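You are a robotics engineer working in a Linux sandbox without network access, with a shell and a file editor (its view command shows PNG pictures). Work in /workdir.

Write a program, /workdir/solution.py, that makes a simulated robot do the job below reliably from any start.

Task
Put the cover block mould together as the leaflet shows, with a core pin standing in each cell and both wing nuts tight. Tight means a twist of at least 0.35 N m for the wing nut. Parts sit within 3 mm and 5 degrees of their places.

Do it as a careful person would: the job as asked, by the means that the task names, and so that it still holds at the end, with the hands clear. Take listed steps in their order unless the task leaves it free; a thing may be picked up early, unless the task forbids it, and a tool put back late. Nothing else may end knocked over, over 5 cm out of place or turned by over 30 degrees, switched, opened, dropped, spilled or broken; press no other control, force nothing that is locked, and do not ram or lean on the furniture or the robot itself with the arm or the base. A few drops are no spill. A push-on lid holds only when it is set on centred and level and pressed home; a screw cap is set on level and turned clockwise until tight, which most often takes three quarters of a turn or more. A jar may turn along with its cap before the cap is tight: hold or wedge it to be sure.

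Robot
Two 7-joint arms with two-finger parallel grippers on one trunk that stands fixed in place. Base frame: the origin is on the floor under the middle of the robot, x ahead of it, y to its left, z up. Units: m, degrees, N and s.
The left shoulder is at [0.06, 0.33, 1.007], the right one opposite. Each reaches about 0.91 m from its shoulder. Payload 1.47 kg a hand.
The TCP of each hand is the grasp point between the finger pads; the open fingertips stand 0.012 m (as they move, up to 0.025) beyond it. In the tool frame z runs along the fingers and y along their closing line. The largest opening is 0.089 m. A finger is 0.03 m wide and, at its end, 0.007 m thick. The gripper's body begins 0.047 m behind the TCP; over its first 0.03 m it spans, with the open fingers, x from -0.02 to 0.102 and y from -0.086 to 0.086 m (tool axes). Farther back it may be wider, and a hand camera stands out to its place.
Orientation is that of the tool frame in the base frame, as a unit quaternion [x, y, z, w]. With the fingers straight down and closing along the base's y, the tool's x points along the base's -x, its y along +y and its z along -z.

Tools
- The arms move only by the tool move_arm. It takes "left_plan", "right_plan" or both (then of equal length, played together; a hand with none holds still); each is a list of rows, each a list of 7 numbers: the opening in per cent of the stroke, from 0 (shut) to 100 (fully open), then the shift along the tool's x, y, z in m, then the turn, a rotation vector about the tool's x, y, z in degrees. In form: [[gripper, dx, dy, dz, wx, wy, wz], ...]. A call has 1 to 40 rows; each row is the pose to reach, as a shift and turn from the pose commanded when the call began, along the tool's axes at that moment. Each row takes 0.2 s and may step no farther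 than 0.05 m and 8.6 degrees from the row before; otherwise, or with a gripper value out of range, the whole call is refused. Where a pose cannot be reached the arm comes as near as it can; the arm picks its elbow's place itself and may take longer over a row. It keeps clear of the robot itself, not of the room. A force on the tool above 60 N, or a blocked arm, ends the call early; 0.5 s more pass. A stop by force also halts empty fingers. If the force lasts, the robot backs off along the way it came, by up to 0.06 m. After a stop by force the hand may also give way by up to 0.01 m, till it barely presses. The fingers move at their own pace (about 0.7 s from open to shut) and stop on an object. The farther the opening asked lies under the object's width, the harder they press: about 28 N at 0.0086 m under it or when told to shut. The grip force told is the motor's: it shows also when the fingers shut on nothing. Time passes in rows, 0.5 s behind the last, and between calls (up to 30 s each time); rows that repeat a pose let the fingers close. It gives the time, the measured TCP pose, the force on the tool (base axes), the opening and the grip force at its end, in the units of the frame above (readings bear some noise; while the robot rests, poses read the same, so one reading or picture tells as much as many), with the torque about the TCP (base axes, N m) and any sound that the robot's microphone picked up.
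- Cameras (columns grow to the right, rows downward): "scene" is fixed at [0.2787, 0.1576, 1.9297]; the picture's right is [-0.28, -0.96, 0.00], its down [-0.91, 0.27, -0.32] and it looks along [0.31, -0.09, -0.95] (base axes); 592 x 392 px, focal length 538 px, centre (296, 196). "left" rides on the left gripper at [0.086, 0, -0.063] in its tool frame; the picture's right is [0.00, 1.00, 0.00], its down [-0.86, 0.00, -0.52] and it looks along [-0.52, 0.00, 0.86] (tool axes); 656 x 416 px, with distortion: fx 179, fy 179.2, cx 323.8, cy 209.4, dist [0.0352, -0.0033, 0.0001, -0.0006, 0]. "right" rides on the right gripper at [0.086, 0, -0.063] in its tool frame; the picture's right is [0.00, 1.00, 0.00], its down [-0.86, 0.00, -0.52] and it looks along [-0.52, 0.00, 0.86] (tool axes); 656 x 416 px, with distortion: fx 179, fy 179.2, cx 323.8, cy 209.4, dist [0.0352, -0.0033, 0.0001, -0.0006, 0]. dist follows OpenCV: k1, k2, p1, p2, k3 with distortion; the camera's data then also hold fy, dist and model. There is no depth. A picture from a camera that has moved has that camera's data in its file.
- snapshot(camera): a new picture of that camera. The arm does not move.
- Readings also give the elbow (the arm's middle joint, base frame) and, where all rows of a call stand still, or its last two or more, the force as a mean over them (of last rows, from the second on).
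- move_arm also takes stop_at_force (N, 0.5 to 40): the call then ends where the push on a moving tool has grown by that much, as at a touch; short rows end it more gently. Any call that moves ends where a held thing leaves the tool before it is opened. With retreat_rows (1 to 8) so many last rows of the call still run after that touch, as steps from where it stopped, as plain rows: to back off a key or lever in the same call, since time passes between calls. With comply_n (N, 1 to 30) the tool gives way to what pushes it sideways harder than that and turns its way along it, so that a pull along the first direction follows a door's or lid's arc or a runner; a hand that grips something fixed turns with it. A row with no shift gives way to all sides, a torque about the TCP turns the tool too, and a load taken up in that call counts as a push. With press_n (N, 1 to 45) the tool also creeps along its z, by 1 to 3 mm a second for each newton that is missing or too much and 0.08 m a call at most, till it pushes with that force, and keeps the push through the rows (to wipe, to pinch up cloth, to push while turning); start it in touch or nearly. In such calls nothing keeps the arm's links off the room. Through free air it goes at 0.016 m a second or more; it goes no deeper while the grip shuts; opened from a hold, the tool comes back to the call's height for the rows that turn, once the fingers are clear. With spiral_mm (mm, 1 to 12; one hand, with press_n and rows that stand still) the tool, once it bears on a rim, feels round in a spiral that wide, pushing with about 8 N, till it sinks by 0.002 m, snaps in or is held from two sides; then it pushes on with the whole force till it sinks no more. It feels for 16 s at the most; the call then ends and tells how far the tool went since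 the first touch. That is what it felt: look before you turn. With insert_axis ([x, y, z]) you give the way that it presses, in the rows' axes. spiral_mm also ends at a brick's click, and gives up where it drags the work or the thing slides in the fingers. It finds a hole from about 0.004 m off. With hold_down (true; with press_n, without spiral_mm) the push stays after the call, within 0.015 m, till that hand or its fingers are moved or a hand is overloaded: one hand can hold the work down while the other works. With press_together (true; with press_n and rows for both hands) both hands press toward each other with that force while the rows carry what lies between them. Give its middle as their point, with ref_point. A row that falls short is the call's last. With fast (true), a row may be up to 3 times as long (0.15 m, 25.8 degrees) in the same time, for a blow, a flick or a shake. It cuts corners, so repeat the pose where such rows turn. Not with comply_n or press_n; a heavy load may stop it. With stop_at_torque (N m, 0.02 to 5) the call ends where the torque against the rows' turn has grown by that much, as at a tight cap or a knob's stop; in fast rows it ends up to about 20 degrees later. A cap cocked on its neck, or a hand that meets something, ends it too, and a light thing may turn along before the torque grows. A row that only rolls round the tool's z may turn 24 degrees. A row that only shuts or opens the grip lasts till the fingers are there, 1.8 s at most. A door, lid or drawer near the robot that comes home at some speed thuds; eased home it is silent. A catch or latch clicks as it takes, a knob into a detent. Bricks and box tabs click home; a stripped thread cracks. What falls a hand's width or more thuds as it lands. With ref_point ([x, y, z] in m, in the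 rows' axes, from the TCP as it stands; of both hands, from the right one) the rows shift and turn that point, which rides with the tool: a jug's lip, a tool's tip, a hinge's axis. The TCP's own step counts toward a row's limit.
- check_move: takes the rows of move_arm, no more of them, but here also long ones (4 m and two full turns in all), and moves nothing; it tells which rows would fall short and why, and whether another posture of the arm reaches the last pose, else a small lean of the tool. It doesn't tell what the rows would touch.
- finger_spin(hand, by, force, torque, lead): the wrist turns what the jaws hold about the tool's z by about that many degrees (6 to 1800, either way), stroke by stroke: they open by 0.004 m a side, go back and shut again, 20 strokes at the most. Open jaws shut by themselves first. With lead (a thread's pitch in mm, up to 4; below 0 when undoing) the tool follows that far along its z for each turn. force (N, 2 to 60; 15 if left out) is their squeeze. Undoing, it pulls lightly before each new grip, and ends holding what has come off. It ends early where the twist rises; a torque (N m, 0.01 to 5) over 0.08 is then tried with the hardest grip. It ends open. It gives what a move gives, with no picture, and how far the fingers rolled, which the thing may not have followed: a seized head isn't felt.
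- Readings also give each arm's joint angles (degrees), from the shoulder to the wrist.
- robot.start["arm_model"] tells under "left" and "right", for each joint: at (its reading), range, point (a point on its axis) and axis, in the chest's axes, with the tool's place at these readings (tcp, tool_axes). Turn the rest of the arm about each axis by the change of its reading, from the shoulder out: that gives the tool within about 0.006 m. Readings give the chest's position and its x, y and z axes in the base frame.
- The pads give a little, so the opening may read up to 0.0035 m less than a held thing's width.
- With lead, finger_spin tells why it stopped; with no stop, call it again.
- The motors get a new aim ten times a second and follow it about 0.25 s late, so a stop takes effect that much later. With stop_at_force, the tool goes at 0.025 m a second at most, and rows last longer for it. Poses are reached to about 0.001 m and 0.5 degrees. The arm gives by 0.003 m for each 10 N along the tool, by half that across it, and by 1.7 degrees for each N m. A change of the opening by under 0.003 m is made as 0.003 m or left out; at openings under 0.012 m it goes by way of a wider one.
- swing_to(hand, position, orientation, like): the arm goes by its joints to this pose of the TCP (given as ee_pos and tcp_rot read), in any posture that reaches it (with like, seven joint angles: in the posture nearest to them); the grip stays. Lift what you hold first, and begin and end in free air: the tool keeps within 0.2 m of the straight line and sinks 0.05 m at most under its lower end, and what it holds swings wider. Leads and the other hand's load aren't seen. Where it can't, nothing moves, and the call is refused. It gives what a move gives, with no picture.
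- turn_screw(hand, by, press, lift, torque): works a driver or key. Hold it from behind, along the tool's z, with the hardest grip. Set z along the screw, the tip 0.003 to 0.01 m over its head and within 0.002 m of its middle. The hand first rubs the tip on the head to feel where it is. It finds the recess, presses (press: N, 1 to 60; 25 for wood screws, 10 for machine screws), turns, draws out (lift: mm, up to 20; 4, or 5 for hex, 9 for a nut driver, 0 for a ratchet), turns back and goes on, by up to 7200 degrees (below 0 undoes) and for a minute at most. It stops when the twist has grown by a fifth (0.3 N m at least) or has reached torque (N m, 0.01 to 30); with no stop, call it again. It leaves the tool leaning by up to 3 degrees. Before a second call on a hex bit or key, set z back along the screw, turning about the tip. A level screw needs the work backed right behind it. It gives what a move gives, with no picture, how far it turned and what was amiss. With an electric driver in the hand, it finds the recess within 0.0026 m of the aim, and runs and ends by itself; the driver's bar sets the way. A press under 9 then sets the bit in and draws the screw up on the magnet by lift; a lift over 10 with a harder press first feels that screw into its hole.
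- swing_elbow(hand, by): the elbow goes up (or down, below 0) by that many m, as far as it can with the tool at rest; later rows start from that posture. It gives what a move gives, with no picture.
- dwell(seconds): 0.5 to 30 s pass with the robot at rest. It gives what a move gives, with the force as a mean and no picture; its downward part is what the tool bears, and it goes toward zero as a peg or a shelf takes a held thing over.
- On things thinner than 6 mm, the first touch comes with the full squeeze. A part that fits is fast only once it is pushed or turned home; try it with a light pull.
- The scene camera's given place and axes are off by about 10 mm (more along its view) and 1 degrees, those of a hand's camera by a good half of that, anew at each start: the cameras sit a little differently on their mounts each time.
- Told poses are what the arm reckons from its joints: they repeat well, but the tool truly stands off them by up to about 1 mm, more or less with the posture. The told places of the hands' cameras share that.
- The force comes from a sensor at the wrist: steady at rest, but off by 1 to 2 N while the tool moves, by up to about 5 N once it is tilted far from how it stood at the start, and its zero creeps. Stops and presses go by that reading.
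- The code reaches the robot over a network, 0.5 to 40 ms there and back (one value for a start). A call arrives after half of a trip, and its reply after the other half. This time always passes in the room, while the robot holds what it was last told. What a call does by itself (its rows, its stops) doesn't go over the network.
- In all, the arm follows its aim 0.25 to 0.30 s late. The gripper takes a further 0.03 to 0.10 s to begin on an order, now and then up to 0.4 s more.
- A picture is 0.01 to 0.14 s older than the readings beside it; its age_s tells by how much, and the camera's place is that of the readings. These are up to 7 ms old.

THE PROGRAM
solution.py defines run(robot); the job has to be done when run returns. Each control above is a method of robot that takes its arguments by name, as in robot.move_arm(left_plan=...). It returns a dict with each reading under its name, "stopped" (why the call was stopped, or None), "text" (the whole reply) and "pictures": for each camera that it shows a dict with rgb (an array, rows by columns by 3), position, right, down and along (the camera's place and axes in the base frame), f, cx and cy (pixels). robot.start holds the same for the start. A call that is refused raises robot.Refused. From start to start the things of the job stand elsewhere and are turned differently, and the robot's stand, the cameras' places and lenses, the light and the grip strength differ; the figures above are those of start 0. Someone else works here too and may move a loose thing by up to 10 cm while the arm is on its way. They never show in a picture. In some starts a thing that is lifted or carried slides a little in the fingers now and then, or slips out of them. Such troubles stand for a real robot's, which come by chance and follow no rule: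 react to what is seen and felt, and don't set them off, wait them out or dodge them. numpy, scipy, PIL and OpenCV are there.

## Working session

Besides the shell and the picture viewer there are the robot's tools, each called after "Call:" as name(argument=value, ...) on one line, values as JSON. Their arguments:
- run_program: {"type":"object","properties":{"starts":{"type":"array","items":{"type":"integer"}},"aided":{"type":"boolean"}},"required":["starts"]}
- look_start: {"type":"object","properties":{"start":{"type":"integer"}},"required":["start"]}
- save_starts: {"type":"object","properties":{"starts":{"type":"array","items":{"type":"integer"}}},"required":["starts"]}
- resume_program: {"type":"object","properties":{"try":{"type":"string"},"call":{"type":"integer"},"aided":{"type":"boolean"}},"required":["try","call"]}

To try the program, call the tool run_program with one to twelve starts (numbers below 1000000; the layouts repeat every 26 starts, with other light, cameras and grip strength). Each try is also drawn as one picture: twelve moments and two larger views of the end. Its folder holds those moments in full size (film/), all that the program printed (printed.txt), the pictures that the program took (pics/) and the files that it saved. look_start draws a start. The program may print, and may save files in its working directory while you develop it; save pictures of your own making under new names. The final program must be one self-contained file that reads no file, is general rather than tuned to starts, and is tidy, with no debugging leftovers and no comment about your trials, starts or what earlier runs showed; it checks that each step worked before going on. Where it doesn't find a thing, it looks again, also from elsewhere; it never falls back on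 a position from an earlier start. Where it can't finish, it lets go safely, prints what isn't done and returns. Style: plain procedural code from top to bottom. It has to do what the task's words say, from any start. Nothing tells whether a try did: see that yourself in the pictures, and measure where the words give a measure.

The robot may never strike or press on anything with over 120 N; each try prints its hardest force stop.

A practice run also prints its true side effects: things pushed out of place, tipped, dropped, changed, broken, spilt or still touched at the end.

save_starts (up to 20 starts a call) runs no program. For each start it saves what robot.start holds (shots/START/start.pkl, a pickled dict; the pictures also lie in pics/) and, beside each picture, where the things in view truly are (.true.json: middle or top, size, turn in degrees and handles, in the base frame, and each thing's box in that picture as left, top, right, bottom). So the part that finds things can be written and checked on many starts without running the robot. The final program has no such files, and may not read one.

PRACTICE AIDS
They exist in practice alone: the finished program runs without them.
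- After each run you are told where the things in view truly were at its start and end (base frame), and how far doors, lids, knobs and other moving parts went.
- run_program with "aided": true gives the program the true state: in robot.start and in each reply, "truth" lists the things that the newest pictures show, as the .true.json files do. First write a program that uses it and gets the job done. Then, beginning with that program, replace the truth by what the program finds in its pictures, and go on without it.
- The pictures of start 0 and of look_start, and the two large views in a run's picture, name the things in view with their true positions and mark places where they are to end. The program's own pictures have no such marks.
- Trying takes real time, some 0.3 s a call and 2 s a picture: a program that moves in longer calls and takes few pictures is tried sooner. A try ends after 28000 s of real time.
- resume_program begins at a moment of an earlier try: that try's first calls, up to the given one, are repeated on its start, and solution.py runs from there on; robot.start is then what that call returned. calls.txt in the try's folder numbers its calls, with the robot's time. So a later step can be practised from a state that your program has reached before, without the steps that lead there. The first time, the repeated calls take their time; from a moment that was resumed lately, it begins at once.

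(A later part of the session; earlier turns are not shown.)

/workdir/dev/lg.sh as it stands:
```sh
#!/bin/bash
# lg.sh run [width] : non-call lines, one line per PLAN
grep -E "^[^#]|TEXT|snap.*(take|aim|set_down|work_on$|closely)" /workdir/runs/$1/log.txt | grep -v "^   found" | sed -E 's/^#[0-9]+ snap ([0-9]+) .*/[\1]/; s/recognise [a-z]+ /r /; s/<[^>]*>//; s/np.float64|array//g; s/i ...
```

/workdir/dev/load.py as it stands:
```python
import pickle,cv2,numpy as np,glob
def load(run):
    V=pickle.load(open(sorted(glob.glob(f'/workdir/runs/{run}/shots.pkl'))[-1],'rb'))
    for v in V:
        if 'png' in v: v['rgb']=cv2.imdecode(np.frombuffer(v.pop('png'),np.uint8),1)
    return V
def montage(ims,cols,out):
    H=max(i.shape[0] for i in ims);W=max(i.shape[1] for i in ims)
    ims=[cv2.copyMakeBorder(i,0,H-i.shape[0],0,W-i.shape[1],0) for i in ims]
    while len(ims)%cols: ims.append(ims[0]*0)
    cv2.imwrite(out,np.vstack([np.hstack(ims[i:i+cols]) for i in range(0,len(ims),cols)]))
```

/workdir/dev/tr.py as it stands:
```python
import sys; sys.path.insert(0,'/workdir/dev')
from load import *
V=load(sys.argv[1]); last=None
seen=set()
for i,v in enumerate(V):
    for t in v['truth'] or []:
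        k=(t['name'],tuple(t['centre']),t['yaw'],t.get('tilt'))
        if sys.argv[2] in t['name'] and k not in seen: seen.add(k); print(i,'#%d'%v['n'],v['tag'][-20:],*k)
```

View /workdir/runs/026_start16/film.png

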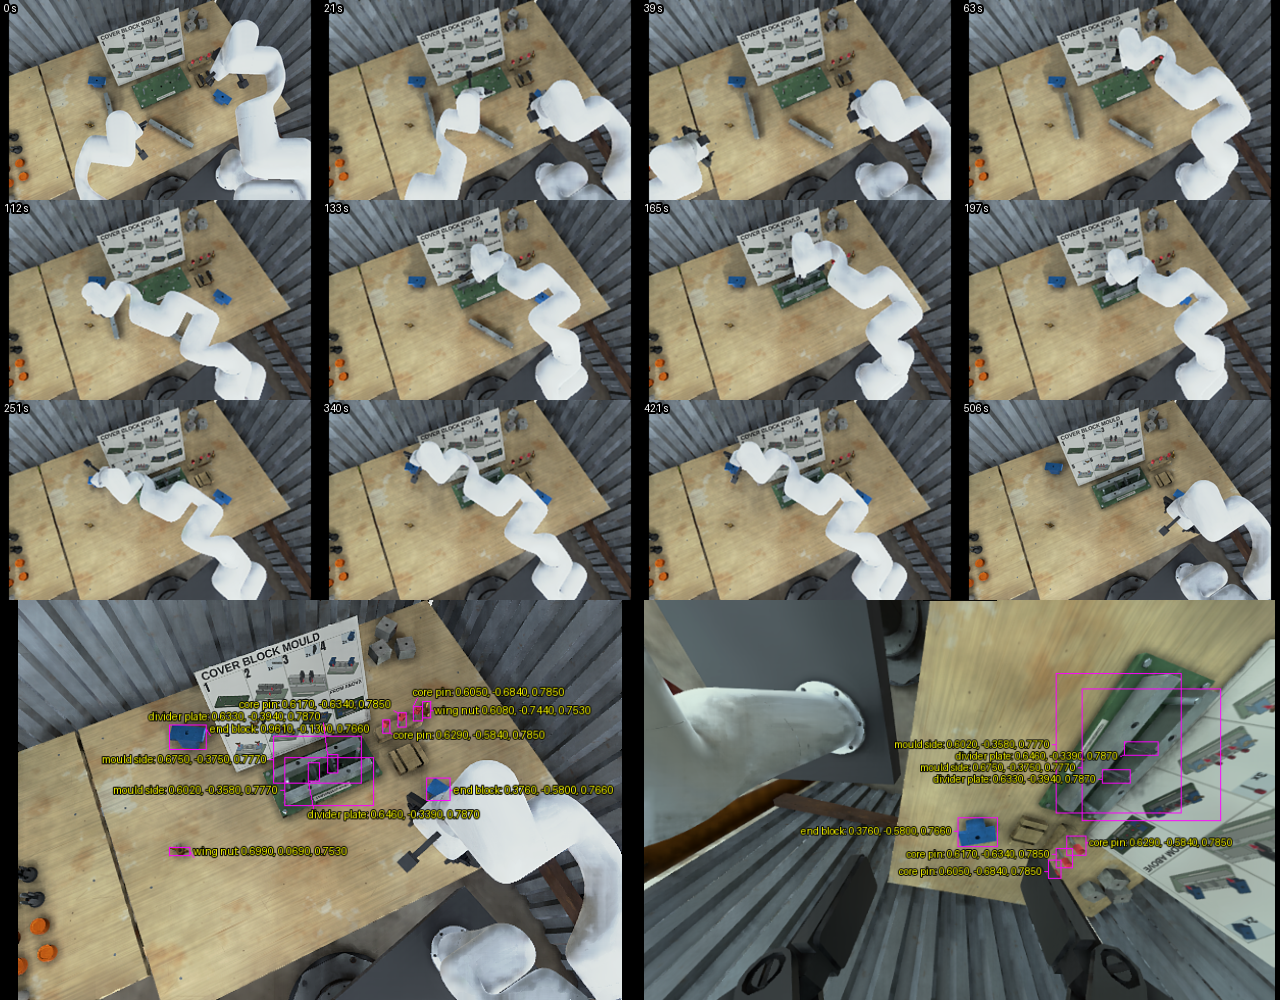

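```bash
cd /workdir && python3 dev/tr.py 026_start23 "mould side"; sed -n '/snap 28 /,/snap 31 /p' runs/026_start23/log.txt | cut -c1-250; sed -n '/snap 40 /,/snap 41 /p' runs/026_start23/log.txt | cut -c1-250
```

```text
0 #4 survey mould side (0.556, 0.039, 0.77) -3.0 0
0 #4 survey mould side (0.614, 0.138, 0.77) -8.0 0
24 #82 d_again/look_closely mould side (0.613, 0.099, 0.761) -8.0 90
29 #107 work_on/set_down mould side (0.509, -0.025, 0.929) 80.0 90
30 #119 work_on/take mould side (0.509, -0.027, 0.879) 90.0 90
31 #131 d_again/look_closely mould side (0.528, 0.092, 0.77) 0.0 0
36 #159 d_again/look_closely mould side (0.694, -0.178, 0.795) 78.0 19
41 #179 d_again/look_closely mould side (0.694, -0.177, 0.795) 78.0 19
46 #199 d_again/look_closely mould side (0.694, -0.177, 0.796) 78.0 18
51 #219 d_again/look_closely mould side (0.693, -0.177, 0.795) 79.0 18
#98 snap 28 right work_on/take
   recognise side 0 0.919 1.0 <0.6153 0.1209 0.7608 y-7.9 t90.0>
#99 t166 work_on/take r [0.5841, 0.1044, 0.8229] n3 g51 err[-0.2 -0.  -0.1] 0.3d sr0.531,-58  F[0.1, -0.7, 1.4] M[0.12, 0.12, 0.05] gap51.2/0.2 j[46, 40, -1, 91, -40, 37, 82]
#100 t169 work_on/take/lower r [0.609, 0.101, 0.7803] n15 g51 err[-0.   0.   0.6] 0.3d sr0.546,-58 {'stop_at_force': 8} F[0.3, -0.5, 1.6] M[0.1, 0.18, 0.03] gap51.2/0.0 j[44, 47, -2, 86, -41, 34, 82]
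#101 t171 work_on/take/set_opening r [0.6091, 0.1005, 0.7803] n1 g0 err[ 0.1 -0.5  0.6] 0.3d sr0.546,-58  F[-0.6, -1.0, 1.6] M[0.07, -0.33, -0.06] gap41.6/27.6 j[44, 47, -3, 86, -41, 33, 82]
#102 t173 work_on/take/rise r [0.609, 0.1013, 0.8398] n7 g0 err[-0.   0.3  0.1] 0.3d sr0.546,-56  F[0.0, -0.3, -2.8] M[0.08, 0.16, 0.01] gap41.6/27.0 j[44, 41, -1, 86, -38, 39, 78]
#103 t175 work_on/set_down/travel r [0.6091, 0.1013, 0.9302] SW err[-0.6  0.3 -0.8] 0.3d sr0.558,-53 dj2  F[0.3, -0.1, -3.1] M[0.06, 0.17, 0.01] gap41.6/28.0 j[43, 34, 2, 83, -33, 48, 71]
#104 t177 work_on/set_down/travel r [0.5738, 0.0497, 0.9314] SW err[-0.8  0.2  0.4] 0.1d sr0.474,-72 dj1  F[-0.2, -0.1, -3.5] M[-0.07, 0.04, -0.01] gap41.6/27.2 j[35, 19, 1, 109, 7, 26, 67]
#105 t179 work_on/set_down/travel r [0.5387, -0.0015, 0.9319] SW err[-0.7  0.5  0.9] 0.4d sr0.412,-87 dj2  F[-0.3, 0.2, -4.3] M[-0.13, -0.03, -0.05] gap41.1/27.8 j[27, 11, 1, 120, 60, 36, 47]
#106 t180 work_on/set_down/travel r [0.5091, -0.0449, 0.9321] SW err[-0.2  1.2  1.1] 0.1d sr0.381,-100 dj3  F[-0.2, 1.1, -5.1] M[-0.11, -0.02, -0.06] gap41.1/27.8 j[16, 10, -3, 125, 77, 60, 52]
#107 snap 29 right work_on/set_down
   recognise side 0 0.913 0.723 <0.5292 -0.0229 0.9287 y-50.2 t90.1>
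   in hand change [-0.7 -0.2  1.6] [-0.   0.1  0. ]
#108 t181 work_on/set_down r [0.5085, -0.047, 0.9168] n3 g0 err[ 0.1  0.8 -0.1] 0.1d sr0.379,-98  F[-0.2, 1.2, -5.1] M[-0.13, -0.01, -0.03] gap41.1/27.1 j[16, 12, -3, 125, 78, 60, 50]
#109 t184 work_on/set_down/lower r [0.5092, -0.0476, 0.8821] n12 g0 err[0.8 0.2 4.2] 0.1d sr0.378,-94 {'stop_at_force': 5} F[0.0, 0.7, -3.3] M[-0.17, -0.02, -0.04] gap41.1/27.5 j[13, 16, 1, 125, 80, 58, 45] STOP row 11 (right hand): the force on the 
#110 t186 work_on/set_down/release/set_opening r [0.5098, -0.0485, 0.882] n1 g53 err[ 0.6 -0.9 -0.1] 0.1d sr0.379,-94  F[-0.3, 0.8, -0.5] M[-0.01, -0.01, -0.06] gap53.3/0.2 j[13, 17, 1, 125, 80, 59, 45]
#111 t187 work_on/set_down/withdraw r [0.5097, -0.0999, 0.9118] n6 g53 err[ 0.5 -0.3 -0.3] 0.0d sr0.374,-94  F[-0.6, 1.1, -0.6] M[-0.01, -0.02, -0.08] gap53.3/0.1 j[8, 12, -2, 127, 73, 65, 47]
PLAN side (0, 36, 0, 180) right 35 0.043 [-0.  0.  0.] False
#112 t189 work_on/take/approach/set_opening r [0.5097, -0.0998, 0.9118] n1 g43 err[ 0.5 -0.2 -0.3] 0.0d sr0.374,-94  F[-0.4, 1.1, -0.9] M[0.03, -0.01, -0.07] gap43.2/0.1 j[8, 12, -2, 127, 73, 65, 47]
#113 t192 work_on/take/approach/travel r [0.5094, -0.0994, 1.0725] SW err[-0.5  0.2  1.1] 0.2d sr0.413,-111 dj3  F[-0.4, 1.3, -0.8] M[-0.01, -0.02, -0.06] gap43.2/0.0 j[8, -3, -3, 119, 64, 73, 69]
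#114 t193 work_on/take/approach/travel r [0.5268, -0.0482, 1.0723] SW err[-0.6  0.2  0.9] 0.2d sr0.476,-87 dj4  F[-0.4, 0.5, 0.0] M[-0.06, -0.03, -0.04] gap43.2/0.0 j[14, 2, 4, 106, 40, 65, 61]
#115 t194 work_on/take/approach/travel r [0.5417, -0.0044, 1.0713] SW err[-0.7  0.2 -0.1] 0.3d sr0.547,-65 dj1  F[-0.5, -0.6, -0.2] M[0.09, -0.07, -0.04] gap43.2/0.0 j[27, 13, 1, 88, 17, 71, 54]
#116 t196 work_on/take/approach/travel r [0.5567, 0.0393, 1.0722] SW err[-0.7  0.1  0.8] 0.3d sr0.625,-40 dj4  F[-0.3, -0.2, -0.5] M[0.05, -0.05, -0.01] gap43.2/0.2 j[35, 33, 4, 54, -2, 93, 41]
#117 t197 work_on/take/approach/travel r [0.5563, 0.0395, 0.9527] SW err[-1.1  0.3  0.7] 0.4d sr0.575,-40 dj1  F[-0.4, -0.3, 0.3] M[0.04, -0.04, -0.01] gap43.2/0.1 j[36, 30, 1, 78, 0, 71, 40]
#118 t198 work_on/take/approach/travel r [0.5569, 0.0398, 0.8482] SW err[-0.5  0.6  0.7] 0.4d sr0.549,-40 dj1  F[-0.6, -0.4, 0.1] M[0.08, -0.1, 0.0] gap43.2/0.1 j[36, 35, 1, 87, 0, 57, 40]
#119 snap 30 right work_on/take
   recognise side 0 0.986 0.972 <0.5555 0.0403 0.7496 y-3.1 t0.0>
#120 t199 work_on/take r [0.5563, 0.0405, 0.8383] n3 g43 err[0.1 0.2 0.1] 0.4d sr0.547,-40  F[-0.3, -0.3, -0.3] M[0.05, -0.05, -0.02] gap43.2/0.1 j[36, 36, 1, 88, 0, 56, 40]
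#121 t203 work_on/take/lower r [0.561, 0.045, 0.7994] n15 g43 err[ 4.8  4.7 11.2] 1.4d sr0.545,-40 TEXT the right forearm leant on something, up to 26 N {'stop_at_force': 8} F[-0.9, -0.8, -0.1] M[-0.01, -0.08, 0.01] gap42.9/0.0 j[36, 40, 1, 89, -1, 5
#122 t204 work_on/take/withdraw r [0.5566, 0.0402, 0.8482] n6 g43 err[ 0.4 -0.1 -0. ] 0.3d sr0.549,-40 TEXT the right forearm leant on something, up to 26 N  F[-0.5, -0.1, -0.2] M[0.01, -0.07, -0.02] gap43.2/0.0 j[36, 36, 1, 87, -1, 57, 40]
PRINT Setback: a side could not be reached
#123 t208 recover/lift_clear r [0.5564, 0.0404, 0.9084] n17 g43 err[-0.2  0.2  0.2] 0.0d sr0.562,-40 {'stop_at_force': 20} F[-0.5, -0.2, -0.5] M[0.04, -0.07, -0.01] gap43.2/0.1 j[36, 32, 1, 83, 0, 65, 40]
#124 t210 work_on/find_again/look_closely/park/travel r [0.5569, 0.0402, 1.0691] SW err[-0.4  0.   0.6] 0.0d sr0.625,-40 dj2  F[-0.4, -0.1, -0.3] M[0.02, -0.06, 0.01] gap43.2/0.1 j[36, 33, 2, 54, -1, 92, 40]
#125 t212 work_on/find_again/look_closely/park/travel r [0.4685, -0.0973, 1.0689] SW err[-0.8 -0.   0.4] 0.4d sr0.500,-48 dj2  F[-0.2, 0.2, -0.2] M[-0.02, -0.03, -0.01] gap43.2/0.1 j[32, -2, -2, 102, 0, 80, 48]
#126 t213 work_on/find_again/look_closely/park/travel r [0.3803, -0.2349, 1.0696] SW err[-1.1 -0.2  1.1] 0.2d sr0.403,-50 dj0  F[-0.6, 0.1, 0.0] M[-0.01, -0.08, -0.01] gap43.2/0.0 j[17, -28, 0, 127, 0, 82, 50]
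#127 t214 work_on/find_again/look_closely/park/travel r [0.3008, -0.36, 1.069] SW err[-0.6 -0.3  0.5] 0.1d sr0.352,-40 dj0  F[-0.2, -0.1, -0.2] M[0.02, -0.03, 0.0] gap43.2/0.1 j[-8, -47, 0, 138, 0, 89, 40]
#128 t218 work_on/find_again/look_closely/travel l [0.3833, 0.2586, 1.0559] SW err[ 0.7 -0.3 -0.4] 0.1d sr0.391,-9 dj0  F[0.0, 0.3, 0.1] M[-0.04, 0.0, -0.01] gap88.9/0.1 j[12, -29, 0, 129, 0, 80, -9]
#129 t220 work_on/find_again/look_closely/travel l [0.4676, 0.1577, 1.0404] SW err[ 1.  -0.3 -0.6] 0.3d sr0.463,74 dj3  F[0.2, 0.2, -0.1] M[-0.03, 0.03, -0.01] gap88.9/0.1 j[20, -7, 3, 112, 0, 75, 73]
#130 t222 work_on/find_again/look_closely/travel l [0.5419, 0.0683, 1.0265] SW err[ 0.6 -0.  -1. ] 0.1d sr0.543,143 dj0  F[0.1, 0.1, -0.3] M[-0.02, 0.02, 0.0] gap88.9/0.0 j[29, 14, 0, 90, 0, 76, 143]
#131 snap 31 left work_on/find_again/look_closely
#168 snap 40 right work_on/take
   recognise side 0 0.929 0.976 <0.6872 -0.1736 0.7757 y78.3 t19.7>
#169 t296 work_on/take r [0.7049, -0.1816, 0.8621] n3 g50 err[-1.   0.2  0.2] 0.2d sr0.628,67  F[-0.3, 0.1, -0.7] M[0.0, -0.01, -0.01] gap49.7/0.1 j[10, 54, 1, 52, 6, 82, -69]
#170 t300 work_on/take/lower r [0.6981, -0.1772, 0.8122] n15 g50 err[-0.2  0.5 -0.4] 0.2d sr0.615,67 {'stop_at_force': 8} F[-0.5, 0.0, -0.5] M[0.01, -0.06, -0.01] gap49.7/0.0 j[11, 54, 1, 60, 6, 74, -69]
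#171 t300 work_on/take/set_opening r [0.698, -0.1776, 0.8124] n1 g0 err[-0.3  0.1 -0.2] 0.1d sr0.615,67  F[-2.4, 0.2, -0.3] M[0.01, 0.03, -0.06] gap26.5/28.0 j[11, 54, 1, 60, 6, 74, -69]
#172 t302 work_on/take/set_opening r [0.6983, -0.1777, 0.8125] n1 g50 err[-0.   0.  -0.1] 0.1d sr0.616,67  F[-0.3, 0.1, -0.7] M[-0.01, -0.03, -0.01] gap49.9/0.1 j[11, 54, 1, 60, 6, 74, -69]
#173 t304 work_on/take/withdraw r [0.7071, -0.1827, 0.8718] n7 g50 err[-0.3 -0.1  0.1] 0.0d sr0.632,67  F[-0.4, 0.2, -0.8] M[-0.02, -0.03, -0.01] gap49.9/0.0 j[10, 55, 2, 49, 5, 84, -69]
PRINT Setback: a side was not gripped
#174 t308 recover/lift_clear r [0.7054, -0.1834, 0.9324] n18 g50 err[ 0.3 -0.3  0.6] 0.0d sr0.644,66 {'stop_at_force': 20} F[-0.4, 0.4, -0.6] M[-0.05, -0.03, 0.0] gap49.9/0.1 j[10, 57, 2, 36, 5, 95, -68]
#175 t309 work_on/find_again/look_closely/set_opening r [0.7054, -0.1834, 0.9324] n1 g89 err[ 0.3 -0.3  0.6] 0.0d sr0.644,66  F[-0.4, 0.4, -0.6] M[-0.06, -0.04, 0.0] gap88.9/0.0 j[10, 57, 2, 36, 5, 95, -68]
#176 t311 work_on/find_again/look_closely/travel r [0.7003, -0.1786, 0.9299] SW err[-0.6 -0.3  1.2] 0.2d sr0.628,-9 dj1  F[-0.2, -0.1, -0.2] M[0.02, 0.0, -0.01] gap88.9/0.0 j[12, 48, 0, 52, 4, 85, 8]
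#177 t313 work_on/find_again/look_closely/travel r [0.6956, -0.1736, 0.927] SW err[-0.9  0.4  0.4] 0.3d sr0.613,-77 dj1  F[-0.2, 0.3, -0.5] M[-0.04, -0.02, -0.01] gap88.9/0.1 j[13, 43, 0, 61, 3, 78, 76]
#178 t315 work_on/find_again/look_closely/travel r [0.6912, -0.1694, 0.9246] SW err[-0.9  0.2  0.1] 0.1d sr0.598,-145 dj1  F[-0.1, 0.0, -0.4] M[0.01, 0.0, -0.01] gap88.9/0.1 j[15, 39, -1, 69, 1, 72, 145]
#179 snap 41 right work_on/find_again/look_closely
```

View /workdir/runs/026_start23/film.png

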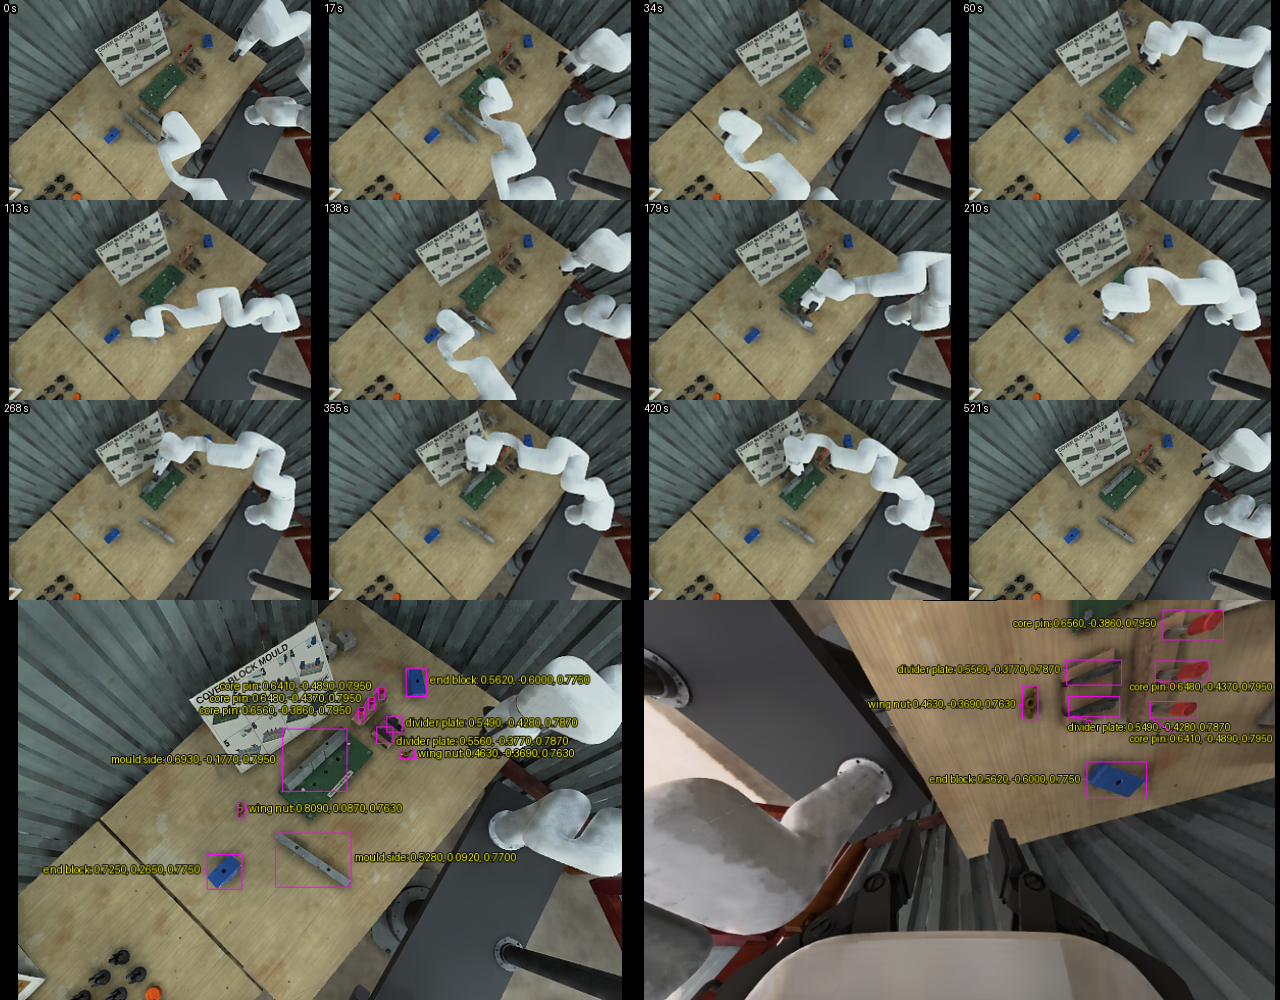

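```bash
cd /workdir && dev/lg.sh 026_start22 700 | head -7; echo; dev/lg.sh 026_start21 400 | head -6;  echo; dev/lg.sh 026_start6 400 | head -7; echo; dev/lg.sh 026_start17 400 | sed -n 4,8p; for r in 21 6 22; do python3 dev/tr.py 026_start$r "mould side"; done; python3 dev/tr.py 026_start15 nut
```

```text
calibrated .84 1.03 
PLAN side (0, 36, 0, 180) left 35 .04 [-. . 0] ('STOPOVER', True, ([.543, .078, .73 ])) [23] r 0 .97 .96 [24] r 0 .84 1.0 ih [.2 -.2 .2] [-.1 -.6 -0] 
PLAN side (0, 36, 0, 180) left 29 .04 [-. . 0] ('STOPOVER', True, ([.464, .089, .73 ])) [25] r 0 .97 .99 [26] r 0 .85 1.0 ih [-. -.4 .6] [-.1 -.4 -0] 
PLAN side (0, 36, 0, 180) right 52 .04 [7. -. 0] False [27] r 0 .68 .82 [28] r 0 .69 .84 ih [.2 . 1.4] [. .8 .1] plate .82 [-.1 .2 0] [. . .05] short 12.3 short again 11.7 #124 the right tool went since the first touch: [-.0004, -.001 short after spiral 9.7 [29] r 0 .59 .85 ih [-.4 .1 -.5] [. -.5 -.2] plate .83 [.2 .2 0] [. . .05] short 12.3 short again 11.7 #132 the right tool went since the first touch: [-.0003, .0008 short after spiral 1.9 
 PRINT Setback: a side did not go in [30] r 0 .64 .88 ih [.5 -. -.1] [-. -.1 0] [31] [32] [33] [34] leaflet .76 .91 r 0 .07 .06 r 0 .20 .09 
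PLAN side (0, 36, 0, 180) right 62 .04 [15. . -0] False [35] r 0 .96 .99 [36] r 0 .97 .91 ih [.5 . 0] [-. .1 -0] plate .85 [.1 .2 0] [. . .01] short -.1 
PLAN side (0, -36, 0, 0) left 25 .04 [. . -0] False [37] r 0 .98 .99 [38] r 0 .86 1.0 ih [-.5 -.1 .1] [-.1 -.1 -.1] plate .91 [-. -.5 0] [. . .13] short -.2 [39] [40] [41] r 0 .95 .94 sits [.1 .5 .2] [-.1 -.1 -0] r 0 .97 .70 sits [.6 .1 .5] [-.2 .1 .1] 

calibrated .84 .96 
PLAN side (0, 36, 0, 180) left 26 .04 [-. . 0] False [23] r 0 .95 .96 [24] r 0 .90 .99 ih [-.3 .2 -.5] [.1 .2 -0] plate .83 [-.3 -.1 0] [. . .06] short .0 
PLAN side (0, -36, 0, 0) left 23 .04 [-. -. 0] False [25] r 0 .99 .97 
 PRINT Setback: a side slipped out of the fingers [26] [27] [28] [29] leaflet .44 1.0 r 0 .28 .03 
PLAN side (0, -36, 0, 0) left 23 .04 [-. -. 0] False [30] r 0 .97 .96 [31] r 0 .89 1.0 ih [.8 .1 -.3] [. -.1 0] plate .81 [-.2 -.4 0] [. . .05] short .1 [32] [33] [34] r 0 .93 .9 sits [-.3 -.4 .1] [-.2 -. -0] r 0 .84 .66 sits [-.5 -.2 -.2] [-.5 -. 0] 
PLAN divider (-28.0, 0, 0, 0) right 51 .02 [1. -7. 0] False [35] r 0 .83 .85 [36] r 0 .62 .96 ih [. -.1 -.3] [.1 . 0] plate .88 [.6 .1 0] [. . -.02] short .1 

calibrated .84 1.01 
PLAN side (0, 36, 0, 180) left 89 .04 [1. -1. 0] False [23] r 0 .99 1.0 [24] r 0 .97 1.0 ih [-.5 .5 -1.6] [.2 .1 -.1] plate .77 [-.6 -.3 0] [. . -.07] short 8.7 short again -.3 
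PLAN side (0, -36, 0, 0) left 22 .04 [-. -. 0] False [25] r 0 .97 .97 
 PRINT Setback: a side slipped out of the fingers [26] [27] [28] [29] leaflet .66 .37 r 0 .18 .03 
PLAN side (0, -36, 0, 0) left 22 .04 [-. -. 0] False [30] r 0 .94 .97 [31] r 0 .97 1.0 ih [-. .7 -.3] [.3 .1 -.1] plate .92 [-.2 .2 0] [. . -.06] short .0 [32] [33] [34] r 0 .95 .77 sits [.4 -.1 -.9] [.5 .3 .1] r 0 .93 .95 sits [. -.5 -.3] [-.4 -.1 -.1] 
PLAN divider (-28.0, 0, 0, 0) left 23 .02 [-. -. 0] False [35] r 0 .88 .49 [36] r 0 .41 .99 ih [-. .2 -.5] [. . .1] plate .8 [. .1 0] [. . 0] short -.2 
PLAN divider (28.0, 0, 0, 0) left 24 .02 [-. -. 0] False [37] r 0 .92 .47 [38] r 0 .42 1.0 ih [. .1 -.1] [. . 0] plate .83 [.1 .2 0] [. . .01] short -.6 [39] [40] [41] r 0 .80 .48 sits [. -. -.3] [-1.4 -.2 -.3] r 0 .77 .43 sits [-.3 -.1 -.5] [-1.2 -. .3] 

PLAN divider (-28.0, 0, 0, 0) right 23 .02 [-. -. 0] False [30] r 0 .72 .78 
 PRINT Setback: a divider slipped out of the fingers [31] [32] [33] [34] leaflet .52 .82 r 0 .16 .0 r 0 .33 .38 
PLAN divider (-28.0, 0, 0, 0) right 23 .02 [-. -. 0] False [35] r 0 .83 .83 [36] r 0 .66 1.0 ih [. .1 .3] [-.1 . -0] plate .90 [.5 .1 0] [. . .02] short -.4 
PLAN divider (28.0, 0, 0, 0) right 22 .02 [-. -. 0] False [37] r 0 .97 .73 [38] r 0 .57 .97 ih [. -.1 .1] [-. . -0] plate .90 [.3 .2 0] [. . .03] short -.7 [39] [40] [41] r 0 .73 .66 sits [-.1 .1 -.4] [-.2 .1 0] r 0 .81 .65 sits [-.6 .1 -.4] [-.4 .6 0] 
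PLAN block (-103.0, 0, 0, 0) left 20 .06 [-. . 0] False [42] r 0 .98 1.0 [43] r 0 .98 1.0 ih [-.4 .2 1] [.1 .2 -0] plate .82 [.3 .3 0] [. . .02] short -.7 
0 #5 survey mould side (0.701, 0.262, 0.764) 177.0 0
0 #5 survey mould side (0.634, 0.327, 0.764) 3.0 0
24 #80 work_on/insert/aim mould side (0.698, 0.045, 0.807) 98.0 0
25 #90 work_on/take mould side (0.698, 0.045, 0.78) 98.0 0
26 #99 d_again/look_closely mould side (0.634, 0.325, 0.764) 2.0 0
31 #118 work_on/insert/aim mould side (0.629, 0.035, 0.807) -82.0 0
32 #126 inspect/look_closely mould side (0.628, 0.036, 0.78) -82.0 0
0 #4 survey mould side (0.802, 0.273, 0.761) -86.0 0
0 #4 survey mould side (0.529, 0.437, 0.761) -153.0 0
24 #78 work_on/insert/aim mould side (0.669, 0.208, 0.806) 92.0 0
25 #89 work_on/take mould side (0.668, 0.207, 0.777) 91.0 0
26 #98 d_again/look_closely mould side (0.529, 0.436, 0.761) -152.0 0
31 #118 work_on/insert/aim mould side (0.596, 0.204, 0.805) -88.0 0
32 #125 inspect/look_closely mould side (0.595, 0.205, 0.777) -89.0 0
0 #5 survey mould side (0.764, 0.199, 0.751) 172.0 0
0 #5 survey mould side (0.767, 0.266, 0.751) -6.0 0
24 #81 work_on/set_down mould side (0.543, 0.078, 0.801) 90.0 1
25 #89 work_on/take mould side (0.544, 0.079, 0.751) 90.0 0
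26 #98 work_on/set_down mould side (0.464, 0.089, 0.801) -90.0 0
27 #110 work_on/take mould side (0.548, 0.157, 0.751) 90.0 0
27 #110 work_on/take mould side (0.464, 0.089, 0.751) -90.0 0
28 #120 work_on/insert/aim mould side (0.738, 0.053, 0.794) 82.0 1
29 #128 work_on/insert/aim mould side (0.738, 0.052, 0.794) 83.0 1
30 #140 er/put_away/set_down mould side (0.537, 0.261, 0.803) 90.0 1
31 #152 d_again/look_closely mould side (0.536, 0.261, 0.751) 90.0 0
36 #175 work_on/insert/aim mould side (0.728, -0.026, 0.795) 83.0 0
37 #188 work_on/take mould side (0.728, -0.026, 0.767) 83.0 0
38 #196 work_on/insert/aim mould side (0.654, -0.016, 0.796) -97.0 0
39 #208 inspect/look_closely mould side (0.654, -0.017, 0.767) -97.0 0
44 #235 work_on/take mould side (0.728, -0.026, 0.767) 82.0 0
0 #5 survey wing nut (0.725, 0.53, 0.752) 5.0 0
0 #5 survey wing nut (0.739, -0.304, 0.752) 104.0 0
45 #229 _on/start_thread/aim wing nut (0.653, 0.207, 0.85) 33.0 0
46 #304 work_on/take wing nut (0.652, 0.208, 0.822) 160.0 0
47 #313 _on/start_thread/aim wing nut (0.648, -0.012, 0.849) -107.0 5
48 #322 _on/start_thread/aim wing nut (0.648, -0.011, 0.851) -107.0 5
49 #331 _on/start_thread/aim wing nut (0.648, -0.012, 0.851) -107.0 4
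50 #340 _on/start_thread/aim wing nut (0.647, -0.012, 0.851) -107.0 4
51 #348 er/put_away/set_down wing nut (0.468, -0.018, 0.803) 119.0 6
52 #356 d_again/look_closely wing nut (0.469, -0.016, 0.752) 119.0 0
57 #376 _on/start_thread/aim wing nut (0.648, -0.012, 0.85) -107.0 1
58 #452 work_on/take wing nut (0.648, -0.012, 0.822) 20.0 0
```

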